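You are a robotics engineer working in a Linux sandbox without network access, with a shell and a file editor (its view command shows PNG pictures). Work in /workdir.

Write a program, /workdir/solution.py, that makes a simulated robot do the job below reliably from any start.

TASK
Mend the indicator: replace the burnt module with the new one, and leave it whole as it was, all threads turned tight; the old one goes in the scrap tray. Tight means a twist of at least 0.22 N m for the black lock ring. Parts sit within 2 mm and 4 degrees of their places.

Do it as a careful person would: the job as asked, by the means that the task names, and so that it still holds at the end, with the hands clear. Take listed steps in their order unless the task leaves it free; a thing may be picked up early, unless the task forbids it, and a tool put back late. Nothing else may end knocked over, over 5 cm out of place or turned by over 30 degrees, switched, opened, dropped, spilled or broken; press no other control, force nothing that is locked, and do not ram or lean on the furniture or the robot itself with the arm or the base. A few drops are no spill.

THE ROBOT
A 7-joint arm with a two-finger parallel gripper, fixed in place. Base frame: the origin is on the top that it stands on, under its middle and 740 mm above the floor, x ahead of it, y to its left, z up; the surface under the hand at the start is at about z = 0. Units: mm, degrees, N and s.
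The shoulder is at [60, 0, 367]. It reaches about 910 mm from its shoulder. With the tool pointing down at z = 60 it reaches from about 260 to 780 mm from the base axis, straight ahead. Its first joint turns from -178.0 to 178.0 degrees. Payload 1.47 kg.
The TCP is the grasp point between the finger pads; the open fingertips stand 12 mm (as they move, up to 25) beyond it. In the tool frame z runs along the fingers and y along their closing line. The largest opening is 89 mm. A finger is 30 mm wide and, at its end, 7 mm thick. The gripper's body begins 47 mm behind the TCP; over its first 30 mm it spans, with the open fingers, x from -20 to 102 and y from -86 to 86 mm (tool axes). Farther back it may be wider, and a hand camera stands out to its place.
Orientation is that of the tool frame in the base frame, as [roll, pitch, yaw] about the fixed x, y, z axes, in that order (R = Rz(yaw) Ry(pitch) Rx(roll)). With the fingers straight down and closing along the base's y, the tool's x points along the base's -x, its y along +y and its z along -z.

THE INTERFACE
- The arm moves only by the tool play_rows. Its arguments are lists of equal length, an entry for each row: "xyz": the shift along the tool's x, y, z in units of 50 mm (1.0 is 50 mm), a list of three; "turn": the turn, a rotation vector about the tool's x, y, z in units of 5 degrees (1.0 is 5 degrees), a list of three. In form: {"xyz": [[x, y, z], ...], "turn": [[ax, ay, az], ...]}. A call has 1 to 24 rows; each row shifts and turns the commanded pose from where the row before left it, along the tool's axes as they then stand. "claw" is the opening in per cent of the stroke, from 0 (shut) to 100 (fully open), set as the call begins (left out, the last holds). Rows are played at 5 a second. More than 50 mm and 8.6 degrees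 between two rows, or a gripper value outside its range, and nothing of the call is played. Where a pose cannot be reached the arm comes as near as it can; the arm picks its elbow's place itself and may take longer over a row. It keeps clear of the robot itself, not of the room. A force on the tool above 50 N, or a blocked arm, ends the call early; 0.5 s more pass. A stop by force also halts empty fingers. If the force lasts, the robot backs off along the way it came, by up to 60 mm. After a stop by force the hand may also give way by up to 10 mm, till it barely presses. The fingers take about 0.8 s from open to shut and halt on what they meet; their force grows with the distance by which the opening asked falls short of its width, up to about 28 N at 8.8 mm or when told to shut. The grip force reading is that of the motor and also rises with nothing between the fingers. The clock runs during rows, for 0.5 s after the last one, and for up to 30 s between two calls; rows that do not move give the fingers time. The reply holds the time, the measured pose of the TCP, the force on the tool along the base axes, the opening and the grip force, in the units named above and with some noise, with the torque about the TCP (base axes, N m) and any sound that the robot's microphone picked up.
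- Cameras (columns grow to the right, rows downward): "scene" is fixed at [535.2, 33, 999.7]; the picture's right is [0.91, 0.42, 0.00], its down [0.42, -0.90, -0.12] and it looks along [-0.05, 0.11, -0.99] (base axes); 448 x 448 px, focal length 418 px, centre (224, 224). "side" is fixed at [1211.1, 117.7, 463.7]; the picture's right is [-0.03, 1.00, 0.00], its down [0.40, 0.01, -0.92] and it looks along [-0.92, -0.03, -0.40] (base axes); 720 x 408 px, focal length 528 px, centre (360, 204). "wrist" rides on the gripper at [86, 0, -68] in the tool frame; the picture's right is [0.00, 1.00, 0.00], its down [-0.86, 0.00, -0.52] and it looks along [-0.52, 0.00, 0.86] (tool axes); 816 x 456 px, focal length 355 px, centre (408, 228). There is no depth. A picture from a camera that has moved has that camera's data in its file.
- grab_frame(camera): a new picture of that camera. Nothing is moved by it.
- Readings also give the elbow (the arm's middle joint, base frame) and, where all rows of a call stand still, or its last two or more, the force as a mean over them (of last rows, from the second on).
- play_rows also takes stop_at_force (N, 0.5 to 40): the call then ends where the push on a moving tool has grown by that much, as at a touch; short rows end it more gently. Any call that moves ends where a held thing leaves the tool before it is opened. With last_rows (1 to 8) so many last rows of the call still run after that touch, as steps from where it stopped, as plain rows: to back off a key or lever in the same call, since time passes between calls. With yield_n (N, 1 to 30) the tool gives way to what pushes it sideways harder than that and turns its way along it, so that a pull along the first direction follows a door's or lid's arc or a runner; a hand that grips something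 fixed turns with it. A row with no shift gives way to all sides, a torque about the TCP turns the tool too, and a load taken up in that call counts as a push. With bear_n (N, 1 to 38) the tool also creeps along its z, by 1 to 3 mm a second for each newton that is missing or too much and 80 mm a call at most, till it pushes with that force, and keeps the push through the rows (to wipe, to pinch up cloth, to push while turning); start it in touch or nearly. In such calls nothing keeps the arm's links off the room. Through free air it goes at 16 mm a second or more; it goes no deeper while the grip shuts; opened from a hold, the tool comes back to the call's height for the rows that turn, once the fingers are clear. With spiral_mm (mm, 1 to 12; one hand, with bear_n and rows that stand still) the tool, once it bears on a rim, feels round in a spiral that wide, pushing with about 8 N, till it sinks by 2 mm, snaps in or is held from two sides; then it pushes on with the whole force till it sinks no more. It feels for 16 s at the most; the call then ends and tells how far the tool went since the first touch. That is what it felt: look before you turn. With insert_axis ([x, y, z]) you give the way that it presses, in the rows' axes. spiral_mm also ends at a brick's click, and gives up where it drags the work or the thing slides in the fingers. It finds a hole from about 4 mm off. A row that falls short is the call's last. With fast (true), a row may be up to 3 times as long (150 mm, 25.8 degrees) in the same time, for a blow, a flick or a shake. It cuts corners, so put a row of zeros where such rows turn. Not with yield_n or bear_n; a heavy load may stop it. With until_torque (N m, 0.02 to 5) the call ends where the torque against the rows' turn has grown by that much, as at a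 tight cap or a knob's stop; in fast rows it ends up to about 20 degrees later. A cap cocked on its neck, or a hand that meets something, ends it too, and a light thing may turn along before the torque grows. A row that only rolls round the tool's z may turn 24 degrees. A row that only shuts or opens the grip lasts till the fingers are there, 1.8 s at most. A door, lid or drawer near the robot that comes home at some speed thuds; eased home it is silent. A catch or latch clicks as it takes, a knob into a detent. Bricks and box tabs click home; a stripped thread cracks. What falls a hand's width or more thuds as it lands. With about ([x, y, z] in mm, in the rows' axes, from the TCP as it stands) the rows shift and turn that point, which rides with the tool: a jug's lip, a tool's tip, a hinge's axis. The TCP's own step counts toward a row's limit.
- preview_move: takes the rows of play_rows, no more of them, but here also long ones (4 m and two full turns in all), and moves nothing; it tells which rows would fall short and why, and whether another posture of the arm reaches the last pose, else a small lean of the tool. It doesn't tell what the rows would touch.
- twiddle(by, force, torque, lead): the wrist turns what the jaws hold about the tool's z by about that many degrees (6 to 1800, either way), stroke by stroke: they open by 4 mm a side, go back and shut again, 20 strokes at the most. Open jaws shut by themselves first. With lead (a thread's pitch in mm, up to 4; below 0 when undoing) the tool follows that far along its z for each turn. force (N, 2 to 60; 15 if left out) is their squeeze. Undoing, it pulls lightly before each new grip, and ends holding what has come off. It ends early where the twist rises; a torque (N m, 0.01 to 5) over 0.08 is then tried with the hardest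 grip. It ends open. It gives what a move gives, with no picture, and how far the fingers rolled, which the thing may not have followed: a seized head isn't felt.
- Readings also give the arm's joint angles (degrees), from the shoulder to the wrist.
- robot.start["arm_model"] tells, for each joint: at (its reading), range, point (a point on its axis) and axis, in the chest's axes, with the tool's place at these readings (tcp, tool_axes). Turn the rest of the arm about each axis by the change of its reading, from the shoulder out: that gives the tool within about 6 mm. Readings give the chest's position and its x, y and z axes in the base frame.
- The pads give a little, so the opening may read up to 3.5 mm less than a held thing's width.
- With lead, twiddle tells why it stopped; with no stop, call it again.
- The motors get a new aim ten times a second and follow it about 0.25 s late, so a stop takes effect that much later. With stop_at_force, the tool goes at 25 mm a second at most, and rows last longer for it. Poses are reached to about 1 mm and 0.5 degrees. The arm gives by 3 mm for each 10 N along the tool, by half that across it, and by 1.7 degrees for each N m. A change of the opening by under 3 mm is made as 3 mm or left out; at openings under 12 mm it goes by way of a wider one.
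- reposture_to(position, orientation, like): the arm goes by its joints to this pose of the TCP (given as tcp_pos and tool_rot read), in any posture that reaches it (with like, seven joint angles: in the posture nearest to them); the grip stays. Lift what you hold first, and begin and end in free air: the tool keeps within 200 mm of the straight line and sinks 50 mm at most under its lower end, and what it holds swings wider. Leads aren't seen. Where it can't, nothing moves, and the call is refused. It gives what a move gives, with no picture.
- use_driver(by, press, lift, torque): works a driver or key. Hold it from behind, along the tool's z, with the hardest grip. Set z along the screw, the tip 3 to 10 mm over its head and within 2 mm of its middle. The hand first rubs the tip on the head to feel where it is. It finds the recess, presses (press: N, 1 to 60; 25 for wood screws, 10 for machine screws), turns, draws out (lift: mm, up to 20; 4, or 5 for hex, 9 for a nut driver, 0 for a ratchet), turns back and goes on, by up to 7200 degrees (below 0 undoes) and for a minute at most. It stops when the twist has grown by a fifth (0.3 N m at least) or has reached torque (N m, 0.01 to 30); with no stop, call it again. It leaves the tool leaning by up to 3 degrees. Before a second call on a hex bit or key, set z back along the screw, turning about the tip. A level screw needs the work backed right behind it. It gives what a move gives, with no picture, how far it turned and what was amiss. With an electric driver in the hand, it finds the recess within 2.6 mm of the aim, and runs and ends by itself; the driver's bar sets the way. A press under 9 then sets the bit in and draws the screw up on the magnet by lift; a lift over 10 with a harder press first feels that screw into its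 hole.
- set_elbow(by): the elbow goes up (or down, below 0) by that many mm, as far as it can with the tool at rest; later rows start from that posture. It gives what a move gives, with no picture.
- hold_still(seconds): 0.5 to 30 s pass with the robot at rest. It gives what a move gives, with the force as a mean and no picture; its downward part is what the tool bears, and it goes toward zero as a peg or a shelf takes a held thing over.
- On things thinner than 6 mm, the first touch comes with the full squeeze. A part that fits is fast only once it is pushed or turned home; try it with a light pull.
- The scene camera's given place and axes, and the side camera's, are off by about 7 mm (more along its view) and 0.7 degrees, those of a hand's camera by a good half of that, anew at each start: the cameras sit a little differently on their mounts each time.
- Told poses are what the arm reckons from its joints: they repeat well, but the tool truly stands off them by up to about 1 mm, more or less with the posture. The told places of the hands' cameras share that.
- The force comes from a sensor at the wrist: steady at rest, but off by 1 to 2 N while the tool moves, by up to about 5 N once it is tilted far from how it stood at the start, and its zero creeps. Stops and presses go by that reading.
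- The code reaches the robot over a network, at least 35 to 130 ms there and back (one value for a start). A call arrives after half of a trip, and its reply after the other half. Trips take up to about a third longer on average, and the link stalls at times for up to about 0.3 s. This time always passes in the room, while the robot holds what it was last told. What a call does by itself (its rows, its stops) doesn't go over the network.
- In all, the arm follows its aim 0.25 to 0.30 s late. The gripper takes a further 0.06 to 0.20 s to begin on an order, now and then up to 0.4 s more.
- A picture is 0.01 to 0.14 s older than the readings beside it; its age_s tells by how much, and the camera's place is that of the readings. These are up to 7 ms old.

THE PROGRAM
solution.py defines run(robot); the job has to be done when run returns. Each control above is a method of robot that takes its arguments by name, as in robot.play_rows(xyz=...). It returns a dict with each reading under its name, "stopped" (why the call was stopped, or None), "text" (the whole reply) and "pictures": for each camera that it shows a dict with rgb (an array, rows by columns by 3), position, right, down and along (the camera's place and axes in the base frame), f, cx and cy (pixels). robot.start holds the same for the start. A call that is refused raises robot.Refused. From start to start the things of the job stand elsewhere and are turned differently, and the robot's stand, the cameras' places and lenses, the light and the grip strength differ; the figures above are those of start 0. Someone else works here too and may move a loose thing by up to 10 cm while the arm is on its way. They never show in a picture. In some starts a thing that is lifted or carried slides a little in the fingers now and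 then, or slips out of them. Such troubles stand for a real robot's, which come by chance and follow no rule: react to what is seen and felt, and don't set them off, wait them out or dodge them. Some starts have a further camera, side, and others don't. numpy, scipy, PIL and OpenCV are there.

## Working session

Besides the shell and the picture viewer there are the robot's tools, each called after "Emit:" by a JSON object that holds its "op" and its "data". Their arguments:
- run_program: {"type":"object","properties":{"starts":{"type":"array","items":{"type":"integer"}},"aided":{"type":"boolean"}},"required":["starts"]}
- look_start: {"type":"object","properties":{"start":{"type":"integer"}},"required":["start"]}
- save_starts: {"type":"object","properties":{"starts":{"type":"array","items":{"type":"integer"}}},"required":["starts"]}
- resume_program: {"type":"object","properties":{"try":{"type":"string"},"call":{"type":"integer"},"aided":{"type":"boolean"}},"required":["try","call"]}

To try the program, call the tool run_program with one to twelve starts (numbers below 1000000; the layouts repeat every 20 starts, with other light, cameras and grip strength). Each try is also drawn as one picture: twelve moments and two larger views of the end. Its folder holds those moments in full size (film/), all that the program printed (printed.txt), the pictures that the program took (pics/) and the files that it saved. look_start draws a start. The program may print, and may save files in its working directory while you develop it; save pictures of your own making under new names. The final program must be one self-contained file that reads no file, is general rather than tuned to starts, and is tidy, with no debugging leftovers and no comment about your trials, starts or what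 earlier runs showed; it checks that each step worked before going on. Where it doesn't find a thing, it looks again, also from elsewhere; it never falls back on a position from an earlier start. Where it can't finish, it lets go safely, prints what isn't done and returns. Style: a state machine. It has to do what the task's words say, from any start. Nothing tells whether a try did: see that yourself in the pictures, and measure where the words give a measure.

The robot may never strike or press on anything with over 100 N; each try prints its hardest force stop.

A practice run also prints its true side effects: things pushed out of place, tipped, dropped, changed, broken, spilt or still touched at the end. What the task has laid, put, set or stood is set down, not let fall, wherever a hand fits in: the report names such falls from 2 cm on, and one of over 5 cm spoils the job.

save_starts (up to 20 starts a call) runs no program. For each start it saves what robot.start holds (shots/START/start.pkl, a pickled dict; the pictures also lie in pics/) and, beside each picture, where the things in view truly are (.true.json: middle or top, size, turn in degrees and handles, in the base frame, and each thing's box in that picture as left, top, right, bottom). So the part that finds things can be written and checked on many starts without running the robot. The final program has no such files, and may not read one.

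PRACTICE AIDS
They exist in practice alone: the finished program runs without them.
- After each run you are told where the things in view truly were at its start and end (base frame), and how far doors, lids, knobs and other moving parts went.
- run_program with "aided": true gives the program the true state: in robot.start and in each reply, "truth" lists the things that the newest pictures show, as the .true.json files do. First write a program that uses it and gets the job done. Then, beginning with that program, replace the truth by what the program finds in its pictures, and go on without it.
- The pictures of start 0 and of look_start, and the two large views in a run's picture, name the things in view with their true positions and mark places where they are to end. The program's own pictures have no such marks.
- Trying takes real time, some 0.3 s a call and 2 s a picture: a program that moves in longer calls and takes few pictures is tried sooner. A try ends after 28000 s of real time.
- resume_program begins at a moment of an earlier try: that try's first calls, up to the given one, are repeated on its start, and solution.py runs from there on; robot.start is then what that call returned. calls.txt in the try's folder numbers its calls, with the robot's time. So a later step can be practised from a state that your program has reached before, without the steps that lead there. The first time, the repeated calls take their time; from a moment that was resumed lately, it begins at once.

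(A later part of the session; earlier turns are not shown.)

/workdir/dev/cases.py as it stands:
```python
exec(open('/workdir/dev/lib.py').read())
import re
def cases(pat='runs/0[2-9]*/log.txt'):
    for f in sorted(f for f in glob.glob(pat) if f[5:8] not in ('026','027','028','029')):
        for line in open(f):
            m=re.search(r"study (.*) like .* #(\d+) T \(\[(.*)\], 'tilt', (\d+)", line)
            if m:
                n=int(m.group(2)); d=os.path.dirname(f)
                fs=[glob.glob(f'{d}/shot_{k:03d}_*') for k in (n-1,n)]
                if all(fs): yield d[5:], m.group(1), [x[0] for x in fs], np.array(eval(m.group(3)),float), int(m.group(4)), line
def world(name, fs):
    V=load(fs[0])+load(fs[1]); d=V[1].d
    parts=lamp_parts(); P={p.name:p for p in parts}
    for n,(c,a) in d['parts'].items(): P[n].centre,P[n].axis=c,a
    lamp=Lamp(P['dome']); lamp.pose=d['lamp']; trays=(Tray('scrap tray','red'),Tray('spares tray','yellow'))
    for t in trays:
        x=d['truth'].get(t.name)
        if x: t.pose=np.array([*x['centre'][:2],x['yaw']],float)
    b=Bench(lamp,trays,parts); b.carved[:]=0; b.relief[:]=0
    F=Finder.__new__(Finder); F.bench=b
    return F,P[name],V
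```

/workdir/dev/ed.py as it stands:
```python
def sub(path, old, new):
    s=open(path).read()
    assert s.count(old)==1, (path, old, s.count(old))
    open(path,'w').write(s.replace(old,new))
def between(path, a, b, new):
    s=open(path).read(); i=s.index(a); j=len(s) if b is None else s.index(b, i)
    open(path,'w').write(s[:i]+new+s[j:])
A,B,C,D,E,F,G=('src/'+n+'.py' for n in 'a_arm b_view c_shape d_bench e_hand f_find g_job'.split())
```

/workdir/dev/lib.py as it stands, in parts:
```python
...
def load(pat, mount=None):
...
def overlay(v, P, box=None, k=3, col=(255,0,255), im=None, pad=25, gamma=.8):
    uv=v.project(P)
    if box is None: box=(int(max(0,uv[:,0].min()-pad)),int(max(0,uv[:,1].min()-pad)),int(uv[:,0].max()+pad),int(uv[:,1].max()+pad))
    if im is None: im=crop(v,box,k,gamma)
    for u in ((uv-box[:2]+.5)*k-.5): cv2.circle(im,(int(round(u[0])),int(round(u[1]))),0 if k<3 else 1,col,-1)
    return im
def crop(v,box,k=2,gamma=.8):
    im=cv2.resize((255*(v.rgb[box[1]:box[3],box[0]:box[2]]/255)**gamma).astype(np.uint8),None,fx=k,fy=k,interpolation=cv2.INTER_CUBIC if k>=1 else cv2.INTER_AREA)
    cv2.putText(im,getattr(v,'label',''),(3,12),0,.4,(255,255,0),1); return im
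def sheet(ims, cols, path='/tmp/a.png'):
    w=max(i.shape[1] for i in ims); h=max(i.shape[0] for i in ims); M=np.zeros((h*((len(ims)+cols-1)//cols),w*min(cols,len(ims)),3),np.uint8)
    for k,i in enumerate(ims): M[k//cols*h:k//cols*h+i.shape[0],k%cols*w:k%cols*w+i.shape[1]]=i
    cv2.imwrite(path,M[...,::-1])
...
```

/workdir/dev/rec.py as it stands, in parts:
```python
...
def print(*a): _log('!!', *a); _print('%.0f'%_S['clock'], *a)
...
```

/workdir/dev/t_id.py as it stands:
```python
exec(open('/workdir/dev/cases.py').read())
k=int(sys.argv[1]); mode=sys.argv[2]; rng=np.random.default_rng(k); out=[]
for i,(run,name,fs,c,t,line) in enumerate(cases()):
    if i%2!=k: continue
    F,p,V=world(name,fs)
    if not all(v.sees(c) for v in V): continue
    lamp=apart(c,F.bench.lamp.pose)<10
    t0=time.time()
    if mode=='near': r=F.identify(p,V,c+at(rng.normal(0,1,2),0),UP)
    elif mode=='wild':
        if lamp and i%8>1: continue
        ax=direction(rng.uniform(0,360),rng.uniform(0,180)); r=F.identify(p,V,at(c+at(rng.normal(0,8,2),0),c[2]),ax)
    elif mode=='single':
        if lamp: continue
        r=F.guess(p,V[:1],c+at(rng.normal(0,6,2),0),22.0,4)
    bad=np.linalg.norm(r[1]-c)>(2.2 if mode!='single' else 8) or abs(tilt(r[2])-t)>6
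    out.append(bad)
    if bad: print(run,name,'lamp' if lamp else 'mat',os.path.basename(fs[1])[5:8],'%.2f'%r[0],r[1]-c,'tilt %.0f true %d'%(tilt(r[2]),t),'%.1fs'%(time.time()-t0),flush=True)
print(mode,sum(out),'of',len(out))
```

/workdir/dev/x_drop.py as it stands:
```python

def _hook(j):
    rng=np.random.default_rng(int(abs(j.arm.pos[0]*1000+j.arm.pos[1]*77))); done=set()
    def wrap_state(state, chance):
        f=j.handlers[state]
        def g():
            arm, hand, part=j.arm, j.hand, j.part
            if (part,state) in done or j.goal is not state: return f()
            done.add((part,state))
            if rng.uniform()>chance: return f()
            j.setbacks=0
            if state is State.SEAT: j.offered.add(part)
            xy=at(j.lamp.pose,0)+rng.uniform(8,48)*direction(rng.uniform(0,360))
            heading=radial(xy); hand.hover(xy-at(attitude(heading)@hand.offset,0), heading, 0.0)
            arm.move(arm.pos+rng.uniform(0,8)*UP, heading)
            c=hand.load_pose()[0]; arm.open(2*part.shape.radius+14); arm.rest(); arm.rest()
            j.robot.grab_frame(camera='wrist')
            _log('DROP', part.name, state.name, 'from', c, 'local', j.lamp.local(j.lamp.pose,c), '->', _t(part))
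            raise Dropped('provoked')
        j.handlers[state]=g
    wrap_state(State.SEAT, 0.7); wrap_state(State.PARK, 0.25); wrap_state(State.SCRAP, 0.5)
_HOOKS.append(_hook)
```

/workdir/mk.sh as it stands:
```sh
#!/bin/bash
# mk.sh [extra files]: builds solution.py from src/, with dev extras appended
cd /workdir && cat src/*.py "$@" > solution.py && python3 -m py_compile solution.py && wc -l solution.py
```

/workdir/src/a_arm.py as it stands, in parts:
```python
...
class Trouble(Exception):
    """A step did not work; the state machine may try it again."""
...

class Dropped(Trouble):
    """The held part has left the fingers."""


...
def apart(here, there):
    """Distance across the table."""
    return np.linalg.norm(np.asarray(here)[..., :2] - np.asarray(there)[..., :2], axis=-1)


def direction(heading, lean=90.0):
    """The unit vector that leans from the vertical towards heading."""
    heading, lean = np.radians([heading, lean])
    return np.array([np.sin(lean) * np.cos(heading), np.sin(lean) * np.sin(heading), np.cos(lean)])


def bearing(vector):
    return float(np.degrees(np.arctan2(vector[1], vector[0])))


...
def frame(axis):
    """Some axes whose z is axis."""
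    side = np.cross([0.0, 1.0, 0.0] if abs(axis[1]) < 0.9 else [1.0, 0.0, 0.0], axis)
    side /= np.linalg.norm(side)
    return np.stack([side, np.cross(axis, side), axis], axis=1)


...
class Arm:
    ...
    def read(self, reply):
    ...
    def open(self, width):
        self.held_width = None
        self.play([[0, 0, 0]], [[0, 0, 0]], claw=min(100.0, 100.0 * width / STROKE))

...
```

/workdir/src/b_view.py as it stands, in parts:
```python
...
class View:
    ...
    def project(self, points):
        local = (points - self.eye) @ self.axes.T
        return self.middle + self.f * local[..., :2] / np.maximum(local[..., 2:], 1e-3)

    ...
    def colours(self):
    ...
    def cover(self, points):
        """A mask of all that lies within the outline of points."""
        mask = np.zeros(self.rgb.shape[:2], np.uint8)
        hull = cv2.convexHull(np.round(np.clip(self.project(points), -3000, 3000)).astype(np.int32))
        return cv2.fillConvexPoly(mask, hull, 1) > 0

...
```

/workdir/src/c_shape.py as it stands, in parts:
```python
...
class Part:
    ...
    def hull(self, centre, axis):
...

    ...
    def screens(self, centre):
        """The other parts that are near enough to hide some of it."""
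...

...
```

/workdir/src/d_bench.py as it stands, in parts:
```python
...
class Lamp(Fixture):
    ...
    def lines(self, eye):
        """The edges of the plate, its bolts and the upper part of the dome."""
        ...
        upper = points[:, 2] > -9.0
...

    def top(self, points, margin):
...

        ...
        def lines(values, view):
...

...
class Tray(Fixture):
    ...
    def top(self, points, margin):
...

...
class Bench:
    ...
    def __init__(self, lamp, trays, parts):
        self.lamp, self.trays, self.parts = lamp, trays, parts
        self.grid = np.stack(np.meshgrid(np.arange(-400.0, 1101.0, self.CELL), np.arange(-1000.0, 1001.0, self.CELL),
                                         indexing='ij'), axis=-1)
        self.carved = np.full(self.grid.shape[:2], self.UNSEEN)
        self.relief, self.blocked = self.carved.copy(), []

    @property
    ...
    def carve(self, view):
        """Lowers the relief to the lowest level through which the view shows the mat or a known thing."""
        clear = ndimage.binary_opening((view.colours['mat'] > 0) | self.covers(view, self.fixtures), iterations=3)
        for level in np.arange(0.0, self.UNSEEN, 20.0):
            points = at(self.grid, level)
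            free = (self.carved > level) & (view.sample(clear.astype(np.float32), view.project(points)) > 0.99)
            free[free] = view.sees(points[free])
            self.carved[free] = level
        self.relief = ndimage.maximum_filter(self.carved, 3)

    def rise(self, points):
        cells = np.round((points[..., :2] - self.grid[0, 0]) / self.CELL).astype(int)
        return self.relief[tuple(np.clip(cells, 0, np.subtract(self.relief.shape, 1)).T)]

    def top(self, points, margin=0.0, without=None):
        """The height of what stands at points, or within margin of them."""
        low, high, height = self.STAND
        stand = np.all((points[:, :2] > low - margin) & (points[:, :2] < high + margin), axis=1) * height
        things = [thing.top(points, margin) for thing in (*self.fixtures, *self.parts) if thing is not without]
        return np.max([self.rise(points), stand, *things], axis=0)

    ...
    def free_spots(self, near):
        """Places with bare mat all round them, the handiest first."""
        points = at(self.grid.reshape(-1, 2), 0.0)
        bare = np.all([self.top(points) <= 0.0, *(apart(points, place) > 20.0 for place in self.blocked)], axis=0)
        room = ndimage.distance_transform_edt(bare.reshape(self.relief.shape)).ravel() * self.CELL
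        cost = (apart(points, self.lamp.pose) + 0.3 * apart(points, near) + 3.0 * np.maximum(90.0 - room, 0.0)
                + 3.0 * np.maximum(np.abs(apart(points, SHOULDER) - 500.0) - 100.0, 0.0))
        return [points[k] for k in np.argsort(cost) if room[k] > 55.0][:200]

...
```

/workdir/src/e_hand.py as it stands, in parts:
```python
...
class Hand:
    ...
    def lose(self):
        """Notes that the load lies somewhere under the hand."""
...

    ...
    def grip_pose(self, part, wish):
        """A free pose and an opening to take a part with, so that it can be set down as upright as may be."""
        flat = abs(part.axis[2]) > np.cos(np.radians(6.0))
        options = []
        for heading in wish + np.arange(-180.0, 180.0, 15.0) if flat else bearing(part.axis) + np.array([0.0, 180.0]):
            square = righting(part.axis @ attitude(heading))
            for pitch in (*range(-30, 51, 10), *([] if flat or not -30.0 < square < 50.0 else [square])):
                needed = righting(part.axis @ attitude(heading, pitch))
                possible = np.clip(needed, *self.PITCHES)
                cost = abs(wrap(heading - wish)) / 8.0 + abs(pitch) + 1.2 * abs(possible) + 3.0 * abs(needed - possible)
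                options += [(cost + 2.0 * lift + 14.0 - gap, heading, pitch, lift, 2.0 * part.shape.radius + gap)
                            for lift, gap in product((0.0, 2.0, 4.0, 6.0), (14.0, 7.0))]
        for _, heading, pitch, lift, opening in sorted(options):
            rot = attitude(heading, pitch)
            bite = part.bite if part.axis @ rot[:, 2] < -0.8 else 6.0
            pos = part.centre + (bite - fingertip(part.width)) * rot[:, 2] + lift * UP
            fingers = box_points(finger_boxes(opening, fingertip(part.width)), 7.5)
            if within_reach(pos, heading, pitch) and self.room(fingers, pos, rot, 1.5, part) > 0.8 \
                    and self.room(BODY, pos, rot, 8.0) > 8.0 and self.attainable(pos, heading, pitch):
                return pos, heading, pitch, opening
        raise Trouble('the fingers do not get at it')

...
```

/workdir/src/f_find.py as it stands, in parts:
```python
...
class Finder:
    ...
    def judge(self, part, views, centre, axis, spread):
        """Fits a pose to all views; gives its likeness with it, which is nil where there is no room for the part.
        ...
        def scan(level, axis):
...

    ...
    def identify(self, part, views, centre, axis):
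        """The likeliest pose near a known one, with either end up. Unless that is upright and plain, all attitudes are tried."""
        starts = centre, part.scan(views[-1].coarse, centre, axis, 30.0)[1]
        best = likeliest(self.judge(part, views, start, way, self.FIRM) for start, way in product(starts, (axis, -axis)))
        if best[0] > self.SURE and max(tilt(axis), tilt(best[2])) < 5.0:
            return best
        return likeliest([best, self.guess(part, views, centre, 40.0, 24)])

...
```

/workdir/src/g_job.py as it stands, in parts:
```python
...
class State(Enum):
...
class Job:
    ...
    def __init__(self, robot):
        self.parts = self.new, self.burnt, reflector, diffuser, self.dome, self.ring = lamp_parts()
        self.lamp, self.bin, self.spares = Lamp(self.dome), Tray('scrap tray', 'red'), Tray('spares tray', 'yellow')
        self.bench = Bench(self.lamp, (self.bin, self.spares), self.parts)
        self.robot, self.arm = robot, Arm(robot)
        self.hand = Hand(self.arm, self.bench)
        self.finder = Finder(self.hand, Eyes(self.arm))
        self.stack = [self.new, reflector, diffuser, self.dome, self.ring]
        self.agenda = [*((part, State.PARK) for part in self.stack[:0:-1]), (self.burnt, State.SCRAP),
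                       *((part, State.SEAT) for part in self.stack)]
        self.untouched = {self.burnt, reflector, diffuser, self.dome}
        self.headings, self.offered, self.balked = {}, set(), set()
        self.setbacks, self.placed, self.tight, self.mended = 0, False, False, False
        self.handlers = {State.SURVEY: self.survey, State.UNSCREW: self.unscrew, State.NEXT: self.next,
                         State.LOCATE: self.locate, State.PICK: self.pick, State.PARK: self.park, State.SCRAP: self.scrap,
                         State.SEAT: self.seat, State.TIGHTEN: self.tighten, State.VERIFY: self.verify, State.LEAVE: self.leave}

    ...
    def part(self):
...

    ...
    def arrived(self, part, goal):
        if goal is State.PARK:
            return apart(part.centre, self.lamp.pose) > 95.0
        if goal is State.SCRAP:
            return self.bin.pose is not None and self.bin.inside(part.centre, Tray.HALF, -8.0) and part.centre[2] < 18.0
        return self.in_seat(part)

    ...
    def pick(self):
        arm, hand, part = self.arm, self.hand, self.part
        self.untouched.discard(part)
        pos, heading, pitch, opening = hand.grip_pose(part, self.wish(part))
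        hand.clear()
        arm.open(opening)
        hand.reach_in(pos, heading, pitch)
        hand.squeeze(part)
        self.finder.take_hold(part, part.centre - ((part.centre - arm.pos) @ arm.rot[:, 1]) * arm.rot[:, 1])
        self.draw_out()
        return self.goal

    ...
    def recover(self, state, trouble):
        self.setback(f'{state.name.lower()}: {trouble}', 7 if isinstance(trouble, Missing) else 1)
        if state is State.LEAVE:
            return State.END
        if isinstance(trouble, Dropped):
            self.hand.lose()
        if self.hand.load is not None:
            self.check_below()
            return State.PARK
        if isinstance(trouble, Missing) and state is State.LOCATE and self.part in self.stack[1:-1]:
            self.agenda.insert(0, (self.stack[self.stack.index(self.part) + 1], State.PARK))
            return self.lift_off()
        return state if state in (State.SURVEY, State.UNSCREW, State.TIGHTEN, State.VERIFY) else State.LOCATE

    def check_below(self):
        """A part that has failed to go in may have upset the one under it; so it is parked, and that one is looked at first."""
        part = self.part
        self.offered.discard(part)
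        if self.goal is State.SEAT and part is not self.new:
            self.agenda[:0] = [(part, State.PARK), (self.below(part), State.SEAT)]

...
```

```bash
cd /workdir; sed -i 's/self.guess(part, views, centre, 40.0, 24)/self.guess(part, views, centre, 40.0, 36)/' src/f_find.py; cat > /tmp/v.py <<'E'
exec(open('/workdir/dev/lib.py').read())
V=load('runs/035_start241/shot_07[45]*')+load('runs/035_start241/shot_002*')+load('runs/035_start257/shot_03[0-4]*')[::2]
sheet([crop(v,(0,0,816,456),.7) for v in V],2)
for v in (V[0],V[2],V[3]): print({k:(t['centre'],t.get('yaw')) for k,t in v.truth.items()})
E
sed -i 's/(255\*(v.rgb\[box\[1\]:box\[3\],box\[0\]:box\[2\]\]\/255)\*\*gamma)/(255*np.clip(v.rgb[box[1]:box[3],box[0]:box[2]]\/255,0,1)**gamma)/' dev/lib.py; python3 /tmp/v.py; sed -n '/635.0/,/770/p' runs/035_start241/log.txt | cut -c1-170 | head -40
```

```text
 635.0   study diffuser like 0.86/0.86 n30 raw [ 332.96 -234.87    8.42] tilt 180.0 -> [ 332.96 -234.87    8.42] #75 T ([333.0, -235.0, 8.0], 'tilt', 180, 'yaw', 50.0)
 635.0 LOCATE reflector q [-30.  26. -15. 129.  20.  46.   7.]
 646.9   study reflector like 0.26/0.50 n42 raw [ 405.28 -369.65   42.32] tilt 34.5 -> [ 405.28 -369.65   42.32] #77 T ([282.0, -532.0, 12.0], 'tilt', 0, 'yaw', -2.0)
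 664.5   study reflector like 0.26/0.36 n42 raw [ 388.07 -378.91   27.59] tilt 33.4 -> [ 409.02 -370.83   52.23] #79 T ([282.0, -532.0, 12.0], 'tilt', 0, 'yaw', -2.0)
 698.9   study reflector like 0.61/0.79 n4 raw [ 281.64 -531.5    12.59] tilt 0.0 -> [ 281.64 -531.5    12.59] #83 T ([282.0, -532.0, 12.0], 'tilt', 0, 'yaw', -2.0)
 698.9 LOCATE newmodule q [-56.  41. -13. 102.  13.  38. -28.]
 708.2   study new module like 0.88/0.88 n4 raw [ 398.72 -368.99   51.22] tilt 5.0 -> [ 398.72 -368.99   51.22] #85 T ([400.0, -370.0, 51.0], 'tilt', 0, 'yaw', 30.0)
 708.2 LOCATE reflector q [-38.  25.  -9. 121.   7.  34.  -5.]
 718.4   study reflector like 0.79/0.79 n4 raw [ 281.81 -531.43   12.61] tilt 0.0 -> [ 281.81 -531.43   12.61] #87 T ([282.0, -532.0, 12.0], 'tilt', 0, 'yaw', -2.0)
 718.4 PICK reflector q [-59.  41.  -9. 102.  10.  38. -26.]
 724.1   feel -46.4 False [ 282.  -531.    31.7] p -0.0 [0.0, 0.0, -0.3] 
 728.7   hold reflector [ 281.3 -531.7   12. ] d [0. 0. 0.] tcp [ 281.8 -532.2   30.9] h -47.6 p -0.0 w 35.2 #88 T ([282.0, -532.0, 12.0], 'tilt', 0, 'yaw', -2.0)
 728.7 SEAT reflector q [-60.  48.  -8. 100.  11.  33. -27.]
 734.2   load [ 398.6  -369.16   81.8 ] moved [0. 0. 0.] lean 0.0>0.0 w 35.2 #89 T ([399.0, -370.0, 82.0], 'tilt', 0, 'yaw', -1.0)
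 740.5   feel -25.3 True [ 400.1 -370.3   74.7] p 0.3 [0.3, 0.5, -0.3] foot 43.8 off [ 0.26 -0.21]
 743.8 LOCATE reflector q [-40.  28.  -8. 121.   7.  32.  -5.]
 753.2   study reflector like 0.78/0.78 n4 raw [ 399.34 -369.41   56.43] tilt 1.4 -> [ 399.34 -369.41   56.43] #91 T ([400.0, -370.0, 56.0], 'tilt', 0, 'yaw', -2.0)
 753.2 LOCATE diffuser q [-37.  25. -10. 121.   7.  35.  -5.]
 767.6   study diffuser like 0.85/0.85 n30 raw [ 332.7  -235.24    8.44] tilt 180.0 -> [ 332.7  -235.24    8.44] #93 T ([333.0, -235.0, 8.0], 'tilt', 180, 'yaw', 50.0)
 767.6 PICK diffuser q [-36.  26.  -9. 129.  17.  45.   9.]
 767.6 !! pick: the fingers do not get at it
 767.6 LOCATE diffuser q [-36.  26.  -9. 129.  17.  45.   9.]
 786.7   study diffuser like 0.87/0.87 n30 raw [ 332.89 -235.3     8.5 ] tilt 180.0 -> [ 332.89 -235.3     8.5 ] #95 T ([333.0, -235.0, 8.0], 'tilt', 180, 'yaw', 50.0)
 786.7 PICK diffuser q [-35.  26. -11. 130.  18.  44.   8.]
 786.7 !! pick: the fingers do not get at it
 786.7 LOCATE diffuser q [-35.  26. -11. 130.  18.  44.   8.]
 806.2   study diffuser like 0.86/0.86 n30 raw [ 332.87 -235.42    8.47] tilt 180.0 -> [ 332.87 -235.42    8.47] #97 T ([333.0, -235.0, 8.0], 'tilt', 180, 'yaw', 50.0)
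 806.2 PICK diffuser q [-34.  26. -11. 129.  18.  45.   9.]
 806.2 !! pick: the fingers do not get at it
 806.2 LOCATE diffuser q [-34.  26. -11. 129.  18.  45.   9.]
 824.8   study diffuser like 0.85/0.85 n30 raw [ 332.77 -235.7     8.85] tilt 180.0 -> [ 332.77 -235.7     8.85] #99 T ([333.0, -235.0, 8.0], 'tilt', 180, 'yaw', 50.0)
 824.8 PICK diffuser q [-33.  26. -13. 129.  19.  45.   8.]
 824.8 !! pick: the fingers do not get at it
 824.8 LOCATE diffuser q [-33.  26. -13. 129.  19.  45.   8.]
 844.0   study diffuser like 0.85/0.85 n30 raw [ 332.77 -235.17    8.54] tilt 180.0 -> [ 332.77 -235.17    8.54] #101 T ([333.0, -235.0, 8.0], 'tilt', 180, 'yaw', 50.0)
 844.0 PICK diffuser q [-33.  26. -13. 129.  19.  46.   8.]
 844.0 !! pick: the fingers do not get at it
 844.0 LOCATE diffuser q [-33.  26. -13. 129.  19.  46.   8.]
 862.2   study diffuser like 0.86/0.86 n30 raw [ 332.71 -235.43    8.51] tilt 180.0 -> [ 332.71 -235.43    8.51] #103 T ([333.0, -235.0, 8.0], 'tilt', 180, 'yaw', 50.0)
 862.2 PICK diffuser q [-31.  26. -14. 129.  20.  46.   7.]Traceback (most recent call last):
  File "/tmp/v.py", line 4, in <module>
    for v in (V[0],V[2],V[3]): print({k:(t['centre'],t.get('yaw')) for k,t in v.truth.items()})
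                                         ~^^^^^^^^^^
KeyError: 'centre'
```

View /tmp/a.png

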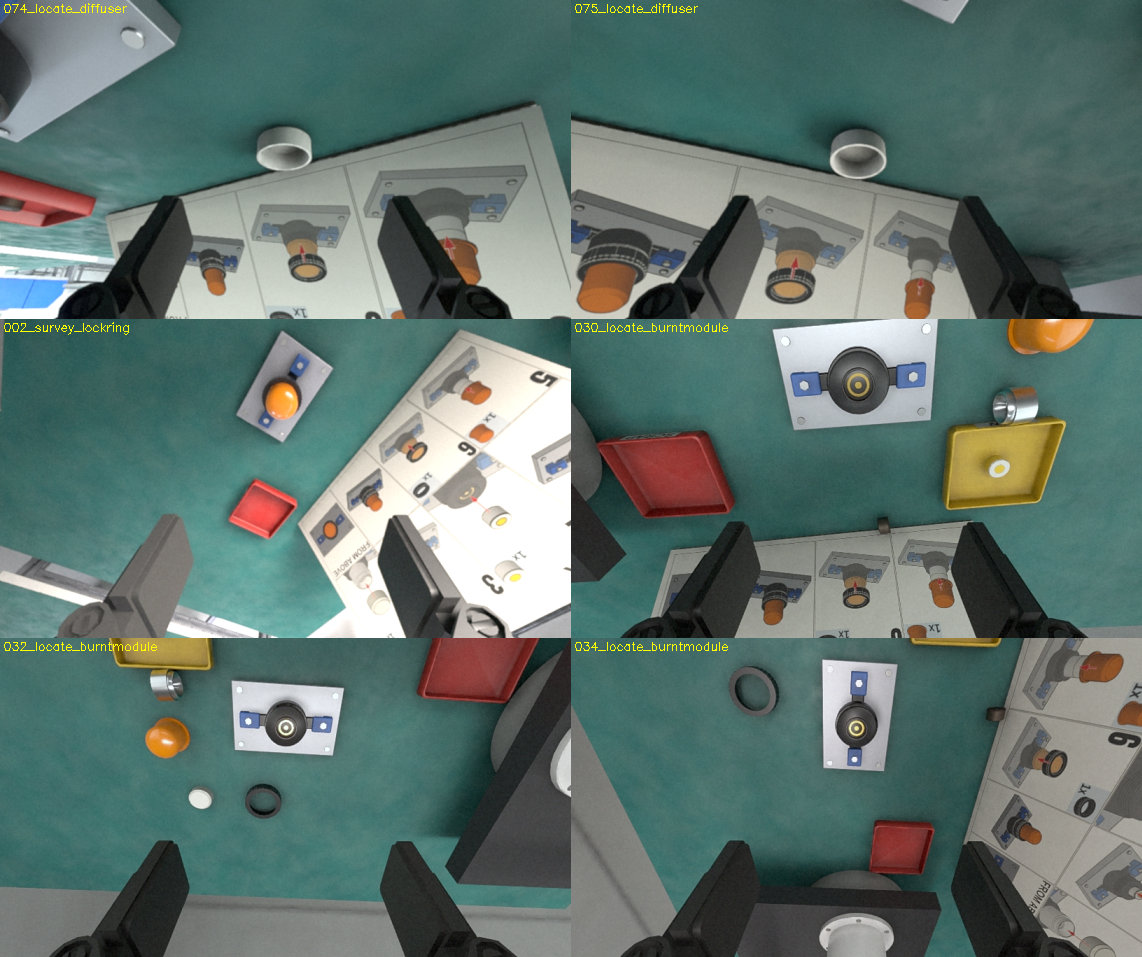

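```bash
cd /workdir; python3 - <<'E'
exec(open('dev/ed.py').read())
sub(A, '''class Dropped(Trouble):''', '''class Hemmed(Trouble):
    """There is no room for the fingers round a part."""


class Dropped(Trouble):''')
sub(E, "raise Trouble('the fingers do not get at it')", "raise Hemmed('the fingers do not get at it')")
between(D, "    def rise(self, points):", "    def top(self, points, margin=0.0, without", '''    def rise(self, points, margin=0.0):
        """The relief at points; the cells next to theirs count too unless margin is slight."""
        cells = np.round((points[..., :2] - self.grid[0, 0]) / self.CELL).astype(int)
        relief = self.padded if margin > 2.0 else self.relief
        return relief[tuple(np.clip(cells, 0, np.subtract(relief.shape, 1)).T)]

''')
sub(D, """        self.carved = np.full(self.grid.shape[:2], self.UNSEEN)
        self.relief, self.blocked = self.carved.copy(), []
""", """        self.relief = np.full(self.grid.shape[:2], self.UNSEEN)
        self.padded, self.blocked = self.relief.copy(), []
""")
sub(D, "free = (self.carved > level)", "free = (self.relief > level)")
sub(D, """            self.carved[free] = level
        self.relief = ndimage.maximum_filter(self.carved, 3)
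""", """            self.relief[free] = level
        self.padded = ndimage.maximum_filter(self.relief, 3)
""")
sub(D, "[self.rise(points), stand,", "[self.rise(points, margin), stand,")
sub(D, "bare = np.all([self.top(points) <= 0.0,", "bare = np.all([self.top(points, 3.0) <= 0.0,")
sub(G, "self.headings, self.offered, self.balked = {}, set(), set()", "self.headings, self.offered, self.balked, self.in_the_way = {}, set(), set(), set()")
sub(G, "return apart(part.centre, self.lamp.pose) > 95.0", "return apart(part.centre, self.lamp.pose) > 95.0 and part not in self.in_the_way")
sub(G, "        self.untouched.discard(part)\n        pos, heading", "        self.untouched.discard(part)\n        self.in_the_way.discard(part)\n        pos, heading")
sub(G, """            self.hand.lose()
        if self.hand.load""", """            self.hand.lose()
        if isinstance(trouble, Hemmed):
            self.make_room()
        if self.hand.load""")
sub(G, '''    def check_below(self):''', '''    def make_room(self):
        """Parks the loose parts that lie right next to the one that is wanted somewhere else."""
        self.in_the_way = {other for other in self.part.screens(self.part.centre)
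                           if other is not self.burnt and apart(other.centre, self.lamp.pose) > 40.0}
        self.agenda[:0] = [(other, State.PARK) for other in self.stack if other in self.in_the_way]

    def check_below(self):''')
sub('dev/cases.py','b.carved[:]=0; b.relief[:]=0','b.padded[:]=0; b.relief[:]=0')
E
grep -n "carved" src/*.py dev/*.py; grep -n "floor(" src/*.py | cut -c1-170; (python3 dev/t_id.py 0 near > /tmp/t0 &  python3 dev/t_id.py 1 near > /tmp/t1; wait); cat /tmp/t0 /tmp/t1
```

```text
src/d_bench.py:173:    def floor(self, xy, without=None, margin=0.0):
src/d_bench.py:184:        return part.standing(xy, part.seat if apart(xy, self.lamp.pose) < 10.0 else self.floor(xy, part))
src/e_hand.py:142:            pos = at(spot - rot @ self.offset, self.bench.floor(spot) - (outline @ rot[2]).min())
src/f_find.py:117:        floor = self.bench.floor(centre, part, part.shape.radius + 2.0)
src/f_find.py:129:        levels = [self.bench.floor(xy, part)]
src/f_find.py:168:        floor = self.bench.floor(centre, part)
src/g_job.py:162:        rise = self.bench.floor(self.lamp.pose) - part.seat
src/g_job.py:251:        depth = self.bench.floor(centre) + 3.0 - centre[2] + self.part.shape.height / 2
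src/g_job.py:271:        part.centre, part.axis = part.standing(part.centre, self.bench.floor(part.centre, part)), UP
Still running in the background as job /tmp/bash_jobs.1000/29a72fcce33e (pid 10796).
```

```bash
cat /tmp/t0 /tmp/t1 | cut -c1-150 | tail -20; ps aux | grep t_id | head -3
```

```text
035_start247 dome mat 049 0.37 [ 3.19 -1.67  8.05] tilt 0 true 96 5.5s
035_start249 lock ring lamp 149 0.42 [-14.54   3.14 -23.25] tilt 4 true 44 37.5s
035_start249 lock ring lamp 161 0.46 [ -5.05   2.51 -20.37] tilt 13 true 44 38.4s
035_start249 lock ring lamp 165 0.41 [-15.08   3.2  -23.13] tilt 4 true 44 37.9s
035_start249 lock ring lamp 139 0.40 [-14.71   3.34 -22.03] tilt 4 true 44 33.4s
035_start249 lock ring lamp 155 0.45 [ -7.88   1.33 -15.55] tilt 18 true 44 37.2s
035_start249 lock ring lamp 159 0.44 [ -3.12   2.21 -18.42] tilt 166 true 44 37.1s
035_start249 lock ring lamp 167 0.53 [-2.18  0.96 -0.67] tilt 47 true 44 37.2s
035_start249 lock ring lamp 175 0.42 [-14.68   3.59 -23.82] tilt 2 true 44 37.7s
035_start249 lock ring lamp 179 0.42 [ -4.05   2.74 -15.74] tilt 162 true 44 38.7s
agent    11033  0.0  0.0   4320  2620 ?        S    06:35   0:00 grep t_id
```

```bash
cd /workdir; pkill -f t_id.py; grep -v 035_ /tmp/t0 /tmp/t1; ./mk.sh dev/rec.py dev/x_drop.py
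```

```text
1639 solution.py
```

Emit:
{"op": "run_program", "data": {"starts": [241,243,247,249,251,254], "aided": true}}

```text
start 241: the program ran to its end; ended at 1283 s after 754 calls; force stops 0; side effects: none; picture: runs/036_start241/film.png
truly, at the start (base frame, mm): new module middle [191.0, -401.0, 11.0], turned 5.0 degrees; amber dome middle [400.0, -370.0, 65.0], turned 0.0 degrees; black lock ring middle [400.0, -370.0, 43.0], turned 0.0 degrees; scrap top [620.0, -280.0, 4.0], turned 0.0 degrees; leaflet middle [402.0, -104.0, 133.0], turned 1.0 degrees; scrap tray middle [620.0, -280.0, 10.0], turned 0.0 degrees; spares tray middle [191.0, -401.0, 10.0], turned 5.0 degrees
truly, at the end (base frame, mm): new module middle [401.0, -370.0, 51.0], turned 31.0 degrees; reflector cup middle [464.0, -468.0, 18.0], turned -68.0 degrees; white diffuser middle [427.0, -262.0, 8.0], turned 14.0 degrees; amber dome middle [271.0, -531.0, 21.0], turned 9.0 degrees; black lock ring middle [389.0, -501.0, 8.0], turned 150.0 degrees; burnt module middle [622.0, -280.0, 11.0], turned 21.0 degrees; scrap top [620.0, -280.0, 4.0], turned 0.0 degrees; leaflet middle [402.0, -104.0, 133.0], turned 1.0 degrees; spares tray middle [189.0, -402.0, 10.0], turned 5.0 degrees; scrap tray middle [620.0, -280.0, 10.0], turned 0.0 degrees
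375 seat: provoked
474 the reflector has to be taken again
519 the reflector has to be taken again
554 the reflector has to be taken again
742 locate: the reflector is nowhere to be seen
918 locate: the reflector is nowhere to be seen
1120 locate: the reflector is nowhere to be seen
1142 park: it slipped out of the fingers
1278 locate: the reflector is nowhere to be seen
1283 not done: park the diffuser
1283 not done: seat the reflector
1283 not done: seat the diffuser
1283 not done: seat the dome
1283 not done: seat the lock ring
1283 not done: the lock ring is not seen to be home and tight

start 243: the program ran to its end; ended at 1076 s after 556 calls; force stops 0; side effects: rw reflector on the floor; picture: runs/036_start243/film.png
truly, at the start (base frame, mm): new module middle [732.0, 13.0, 11.0], turned -179.0 degrees; amber dome middle [550.0, 70.0, 65.0], turned 180.0 degrees; black lock ring middle [550.0, 70.0, 43.0], turned 180.0 degrees; scrap top [330.0, -20.0, 4.0], turned 180.0 degrees; scrap tray middle [330.0, -20.0, 10.0], turned 180.0 degrees
truly, at the end (base frame, mm): 
145 park: provoked
303 park: provoked
438 locate: the reflector is nowhere to be seen
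607 locate: the reflector is nowhere to be seen
844 locate: the reflector is nowhere to be seen
1068 locate: the reflector is nowhere to be seen
1076 not done: park the diffuser
1076 not done: park the reflector
1076 not done: scrap the burnt module
1076 not done: seat the new module
1076 not done: seat the reflector
1076 not done: seat the diffuser
1076 not done: seat the dome
1076 not done: seat the lock ring
1076 not done: the lock ring is not seen to be home and tight

start 247: the program ran to its end; ended at 1033 s after 644 calls; force stops 0; side effects: none; picture: runs/036_start247/film.png
truly, at the start (base frame, mm): new module middle [692.0, 61.0, 11.0], turned -172.0 degrees; amber dome middle [500.0, 120.0, 65.0], turned 180.0 degrees; black lock ring middle [500.0, 120.0, 43.0], turned 180.0 degrees; scrap top [280.0, 30.0, 4.0], turned 180.0 degrees; leaflet middle [487.0, -167.0, 133.0], turned -174.0 degrees; scrap tray middle [280.0, 30.0, 10.0], turned 180.0 degrees; spares tray middle [692.0, 61.0, 10.0], turned -172.0 degrees
truly, at the end (base frame, mm): new module middle [501.0, 120.0, 51.0], turned -162.0 degrees; amber dome middle [499.0, 120.0, 65.0], turned -92.0 degrees; black lock ring middle [500.0, 120.0, 43.0], turned 20.0 degrees; burnt module middle [302.0, 29.0, 11.0], turned 173.0 degrees; scrap top [280.0, 30.0, 4.0], turned 180.0 degrees; spares tray middle [692.0, 61.0, 10.0], turned -172.0 degrees; leaflet middle [487.0, -167.0, 133.0], turned -174.0 degrees; scrap tray middle [280.0, 30.0, 10.0], turned 180.0 degrees
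356 pick: the fingers shut at 0 mm
408 the reflector has to be taken again
528 seat: provoked
631 the dome has to be taken again
706 seat: provoked
821 the lock ring has to be taken again
878 the lock ring has to be taken again
1033 the indicator is mended

start 249: the program ran to its end; ended at 1211 s after 744 calls; force stops 0; side effects: none; picture: runs/036_start249/film.png
truly, at the start (base frame, mm): new module middle [323.0, 640.0, 11.0], turned -112.0 degrees; amber dome middle [280.0, 450.0, 65.0], turned -90.0 degrees; black lock ring middle [280.0, 450.0, 43.0], turned -90.0 degrees; scrap top [370.0, 230.0, 4.0], turned -90.0 degrees; scrap tray middle [370.0, 230.0, 10.0], turned -90.0 degrees; leaflet middle [558.0, 441.0, 133.0], turned -90.0 degrees
truly, at the end (base frame, mm): new module middle [280.0, 451.0, 51.0], turned -116.0 degrees; amber dome middle [280.0, 450.0, 65.0], turned -94.0 degrees; black lock ring middle [280.0, 450.0, 43.0], turned -158.0 degrees; burnt module middle [371.0, 209.0, 11.0], turned -57.0 degrees; scrap top [370.0, 230.0, 4.0], turned -90.0 degrees; spares tray middle [323.0, 640.0, 10.0], turned -112.0 degrees; leaflet middle [558.0, 441.0, 133.0], turned -90.0 degrees; scrap tray middle [370.0, 230.0, 10.0], turned -90.0 degrees
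396 seat: provoked
539 the diffuser has to be taken again
592 the diffuser has to be taken again
710 seat: provoked
1211 the indicator is mended

start 251: the program ran to its end; ended at 706 s after 414 calls; force stops 0; side effects: none; picture: runs/036_start251/film.png
truly, at the start (base frame, mm): new module middle [626.0, -100.0, 11.0], turned 155.0 degrees; amber dome middle [450.0, -30.0, 65.0], turned 180.0 degrees; black lock ring middle [450.0, -30.0, 43.0], turned 180.0 degrees; scrap top [230.0, -120.0, 4.0], turned 180.0 degrees; scrap tray middle [230.0, -120.0, 10.0], turned 180.0 degrees
truly, at the end (base frame, mm): new module middle [450.0, -31.0, 51.0], turned -174.0 degrees; reflector cup middle [438.0, -207.0, 17.0], turned 92.0 degrees; white diffuser middle [569.0, 91.0, 8.0], turned 165.0 degrees; amber dome middle [527.0, -102.0, 21.0], turned 132.0 degrees; black lock ring middle [449.0, 101.0, 8.0], turned 0.0 degrees; burnt module middle [230.0, -120.0, 11.0], turned 106.0 degrees; scrap top [230.0, -120.0, 4.0], turned 180.0 degrees; spares tray middle [626.0, -100.0, 10.0], turned 155.0 degrees; leaflet middle [475.0, -316.0, 133.0], turned -176.0 degrees; scrap tray middle [230.0, -120.0, 10.0], turned 180.0 degrees
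170 park: provoked
289 scrap: provoked
376 seat: provoked
465 seat: provoked
556 locate: there is no way to look there
603 locate: there is no way to look there
666 locate: there is no way to look there
668 locate: there is no way to look there
669 locate: there is no way to look there
671 locate: there is no way to look there
673 locate: there is no way to look there
674 locate: there is no way to look there
676 locate: there is no way to look there
677 locate: there is no way to look there
679 locate: there is no way to look there
680 locate: there is no way to look there
682 locate: there is no way to look there
684 locate: there is no way to look there
685 locate: there is no way to look there
687 locate: there is no way to look there
688 locate: there is no way to look there
690 locate: there is no way to look there
692 locate: there is no way to look there
693 locate: there is no way to look there
695 locate: there is no way to look there
697 locate: there is no way to look there
698 locate: there is no way to look there
700 locate: there is no way to look there
701 locate: there is no way to look there
703 locate: there is no way to look there
706 not done: seat the reflector
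706 not done: seat the diffuser
706 not done: seat the dome
706 not done: seat the lock ring
706 not done: the lock ring is not seen to be home and tight

start 254: the program ran to its end; ended at 1712 s after 980 calls; force stops 0; side effects: none; picture: runs/036_start254/film.png
truly, at the start (base frame, mm): new module middle [643.0, -61.0, 11.0], turned -158.0 degrees; amber dome middle [450.0, -80.0, 65.0], turned 180.0 degrees; black lock ring middle [450.0, -80.0, 43.0], turned 180.0 degrees; scrap top [230.0, -170.0, 4.0], turned 180.0 degrees; spares tray middle [643.0, -61.0, 10.0], turned -158.0 degrees
truly, at the end (base frame, mm): 
144 park: provoked
348 scrap: provoked
510 seat: provoked
714 seat: provoked
866 the diffuser has to be taken again
934 the diffuser has to be taken again
1007 the diffuser has to be taken again
1083 the diffuser has to be taken again
1083 pick: the fingers do not get at it
1112 pick: the fingers do not get at it
1141 pick: the fingers do not get at it
1170 pick: the fingers do not get at it
1199 pick: the fingers do not get at it
1228 pick: the fingers do not get at it
1258 pick: the fingers do not get at it
1286 pick: the fingers do not get at it
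1316 pick: the fingers do not get at it
1351 pick: the fingers do not get at it
1380 pick: the fingers do not get at it
1408 pick: the fingers do not get at it
1437 pick: the fingers do not get at it
1466 pick: the fingers do not get at it
1494 pick: the fingers do not get at it
1522 pick: the fingers do not get at it
1550 pick: the fingers do not get at it
1579 pick: the fingers do not get at it
1608 pick: the fingers do not get at it
1637 pick: the fingers do not get at it
1666 pick: the fingers do not get at it
1695 pick: the fingers do not get at it
1712 not done: seat the diffuser
1712 not done: seat the dome
1712 not done: seat the lock ring
1712 not done: the lock ring is not seen to be home and tight
```

```bash
cd /workdir; ./mk.sh; sed -n '/DROP reflector/,$p' runs/036_start241/log.txt | grep -E "DROP|study|!!|hold|shows" | sed 's/-> \[[^]]*\] #/#/' | cut -c1-185 | head -32; echo; sed -n '/DROP diffuser/,$p' runs/036_start254/log.txt | grep -E "DROP|study diff|!!|hold" | sed 's/-> \[[^]]*\] #/#/' | cut -c1-185 | head -20
```

```text
1540 solution.py
 375.4 DROP reflector SEAT from [ 390.64 -368.28   83.1 ] local [-9.09  1.31 83.1 ] -> None
 375.4 !! seat: provoked
 385.5   study reflector like 0.05/0.38 n54 raw [ 402.03 -379.87   54.49] tilt 178.3 #37 T None
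 404.8   study reflector like 0.89/0.89 n42 raw [ 265.98 -375.61   13.31] tilt 180.0 #39 T None
 416.7   study new module like 0.91/0.91 n4 raw [ 399.97 -369.91   51.48] tilt 3.8 #41 T None
 425.7   study reflector like 0.90/0.90 n42 raw [ 266.11 -375.61   13.46] tilt 180.0 #43 T None
 440.5   hold reflector [ 265.83 -373.22   13.46] d [0. 0. 0.] tcp [ 253.7 -374.8   30.2] h 6.6 p 40.1 w 35.2 #44 T ([266.0, -374.0, 12.0], 'tilt', 180, 'yaw', -123.0)
 474.0   study reflector like 0.18/0.70 n42 raw [ 500.29 -276.44   19.15] tilt 116.3 #47 T ([500.0, -277.0, 19.0], 'tilt', 117, 'yaw', 176.0)
 474.0 !! the reflector has to be taken again
 487.3   hold reflector [ 500.34 -276.42   19.15] d [0. 0. 0.] tcp [ 501.6 -279.7   37.9] h -68.5 p -10.2 w 35.2 #48 T ([501.0, -277.0, 18.0], 'tilt', 116, 'yaw', 177.0)
 508.9   study reflector like 0.32/0.54 n42 raw [ 502.78 -281.74   17.78] tilt 90.6 #51 T ([503.0, -282.0, 18.0], 'tilt', 90, 'yaw', -151.0)
 518.7   study reflector like 0.53/0.59 n42 raw [ 501.88 -280.75   17.56] tilt 88.2 #53 T ([503.0, -282.0, 18.0], 'tilt', 90, 'yaw', -151.0)
 518.7 !! the reflector has to be taken again
 533.0   hold reflector [ 501.53 -280.94   17.56] d [0. 0. 0.] tcp [ 503.4 -284.    36.5] h -60.5 p -9.8 w 34.8 #54 T ([502.0, -282.0, 18.0], 'tilt', 90, 'yaw', -151.0)
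 554.0   study reflector like 0.02/0.80 n42 raw [ 488.32 -252.63   12.22] tilt 180.0 #57 T ([488.0, -253.0, 12.0], 'tilt', 180, 'yaw', 124.0)
 554.0 !! the reflector has to be taken again
 575.4   hold reflector [ 488.46 -252.55   12.22] d [0. 0. 0.] tcp [ 491.6 -258.4   30.2] h -61.7 p -20.0 w 35.2 #58 T ([489.0, -253.0, 12.0], 'tilt', 180, 'yaw', 124.0)
 606.0   study reflector like 0.08/0.49 n42 raw [ 463.77 -467.63   18.14] tilt 90.3 #61 T ([464.0, -468.0, 18.0], 'tilt', 90, 'yaw', -68.0)
 617.4   study reflector like 0.45/0.45 n42 raw [ 463.95 -467.73   18.48] tilt 90.4 #63 T ([464.0, -468.0, 18.0], 'tilt', 90, 'yaw', -68.0)
 629.4   study reflector like 0.35/0.46 n42 raw [ 463.78 -467.91   18.35] tilt 90.1 #65 T ([464.0, -468.0, 18.0], 'tilt', 90, 'yaw', -68.0)
 640.9   study reflector like 0.44/0.44 n42 raw [ 464.06 -467.88   18.42] tilt 90.2 #67 T ([464.0, -468.0, 18.0], 'tilt', 90, 'yaw', -68.0)
 725.7   study reflector like 0.03/0.33 n42 raw [ 606.02 -214.14   22.34] tilt 101.2 #79 T ([464.0, -468.0, 18.0], 'tilt', 90, 'yaw', -68.0)
 742.4 !! locate: the reflector is nowhere to be seen
 757.2   hold diffuser [ 529.65 -369.31    7.85] d [0. 0. 0.] tcp [ 529.6 -369.4   27.8] h -38.2 p 0.1 w 35.6 #82 T ([530.0, -370.0, 8.0], 'tilt', 0, 'yaw', 9.0)
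 777.8   shows diffuser True 0.92 [0.1  0.08 0.  ] #84 T ([422.0, -270.0, 8.0], 'tilt', 0, 'yaw', 10.0)
 786.3   study reflector like 0.00/0.33 n42 raw [ 494.98 -345.47   21.08] tilt 46.3 #86 T ([464.0, -468.0, 18.0], 'tilt', 90, 'yaw', -68.0)
 798.5   study reflector like 0.34/0.43 n42 raw [ 463.85 -467.57   19.  ] tilt 90.3 #88 T ([464.0, -468.0, 18.0], 'tilt', 90, 'yaw', -68.0)
 809.9   study reflector like 0.45/0.45 n42 raw [ 463.86 -467.91   18.38] tilt 90.6 #90 T ([464.0, -468.0, 18.0], 'tilt', 90, 'yaw', -68.0)
 842.4   study reflector like 0.00/0.38 n42 raw [ 426.11 -266.     17.98] tilt 17.3 #94 T ([464.0, -468.0, 18.0], 'tilt', 90, 'yaw', -68.0)
 864.8   study reflector like 0.04/0.34 n42 raw [ 590.51 -217.04   19.74] tilt 66.9 #98 T ([464.0, -468.0, 18.0], 'tilt', 90, 'yaw', -68.0)
 917.9 !! locate: the reflector is nowhere to be seen
 935.5   hold diffuser [ 420.95 -269.4     7.85] d [0. 0. 0.] tcp [ 421.2 -269.6   27.7] h -36.7 p -0.0 w 35.6 #107 T ([422.0, -270.0, 8.0], 'tilt', 0, 'yaw', 10.0)

 713.8 DROP diffuser SEAT from [422.37 -69.05  94.65] local [-27.47  11.36  94.65] -> None
 713.8 !! seat: provoked
 723.0   study diffuser like 0.00/0.42 n56 raw [450.44 -81.04  55.29] tilt 178.7 #68 T None
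 745.3   study diffuser like 0.49/0.49 n56 raw [450.23 -81.12  56.96] tilt 3.8 #70 T None
 768.9   study diffuser like 0.89/0.90 n42 raw [244.96 -97.87   7.85] tilt 180.0 #73 T None
 793.0   study diffuser like 0.89/0.89 n42 raw [245.31 -97.98   9.02] tilt 180.0 #77 T None
 812.6   hold diffuser [245.61 -97.97   9.02] d [0. 0. 0.] tcp [ 245.8 -104.4   31. ] h -87.6 p -20.0 w 35.2 #78 T None
 866.1   study diffuser like 0.00/0.96 n42 raw [ 430.28 -189.46    8.46] tilt 180.0 #81 T None
 866.1 !! the diffuser has to be taken again
 888.9   hold diffuser [ 430.41 -189.68    8.46] d [0. 0. 0.] tcp [ 430.4 -189.5   31.8] h 31.0 p -0.3 w 35.5 #82 T ([431.0, -190.0, 8.0], 'tilt', 180, 'yaw', -78.0)
 933.5   study diffuser like 0.20/0.96 n42 raw [ 452.22 -179.7     8.66] tilt 180.0 #85 T None
 933.5 !! the diffuser has to be taken again
 956.7   hold diffuser [ 452.2  -179.37    8.66] d [0. 0. 0.] tcp [ 442.6 -179.7   31.8] h 2.2 p 30.0 w 35.5 #86 T ([452.0, -180.0, 8.0], 'tilt', 180, 'yaw', -95.0)
1007.4   study diffuser like 0.02/0.91 n42 raw [ 464.6  -208.07    8.58] tilt 180.0 #89 T None
1007.4 !! the diffuser has to be taken again
1034.8   hold diffuser [ 464.8  -208.06    8.58] d [0. 0. 0.] tcp [ 464.3 -198.5   31.7] h -87.0 p 30.2 w 35.5 #90 T ([465.0, -208.0, 8.0], 'tilt', 180, 'yaw', -68.0)
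1083.3   study diffuser like 0.09/0.92 n42 raw [ 471.78 -208.89    8.66] tilt 180.0 #93 T None
1083.3 !! the diffuser has to be taken again
1083.3 !! pick: the fingers do not get at it
1112.0   study diffuser like 0.90/0.90 n42 raw [ 471.8  -208.59    8.37] tilt 180.0 #95 T None
```

```bash
cd /workdir; cat > /tmp/v.py <<'E'
exec(open('/workdir/dev/cases.py').read())
ims=[]
for k in (51,61,63,67):
    F,p,V=world('reflector',[glob.glob('runs/036_start241/shot_%03d_*'%j)[0] for j in (k-1,k)])
    T=np.array([464,-468,18.]) if k>55 else np.array([503,-282,18.])
    b=max((F.judge(p,V,T,direction(h,90),F.LOOSE) for h in range(0,360,20)),key=first); _,c,a=b
    print(k,'%.2f'%b[0],'h %.0f'%bearing(a),[('%.2f'%p.scan(v,c,a,0)[0],'%.2f'%v.colours['pale'][v.cover(p.hull(c,a))].mean()) for v in V])
    if k in (61,63):
      for v in V:
        P=c+p.lines(v,c,frame(a))[0]@frame(a).T; u=v.project(c).astype(int); box=(u[0]-60,u[1]-60,u[0]+60,u[1]+60)
        ims+=[crop(v,box,2),overlay(v,P,box,2)]
sheet(ims,4)
E
python3 /tmp/v.py
```

```text
51 0.54 h 119 [('0.60', '0.76'), ('0.49', '0.74')]
61 0.49 h 21 [('0.51', '0.81'), ('0.47', '0.85')]
63 0.44 h 21 [('0.42', '0.81'), ('0.47', '0.84')]
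67 0.44 h 21 [('0.43', '0.81'), ('0.45', '0.84')]
```

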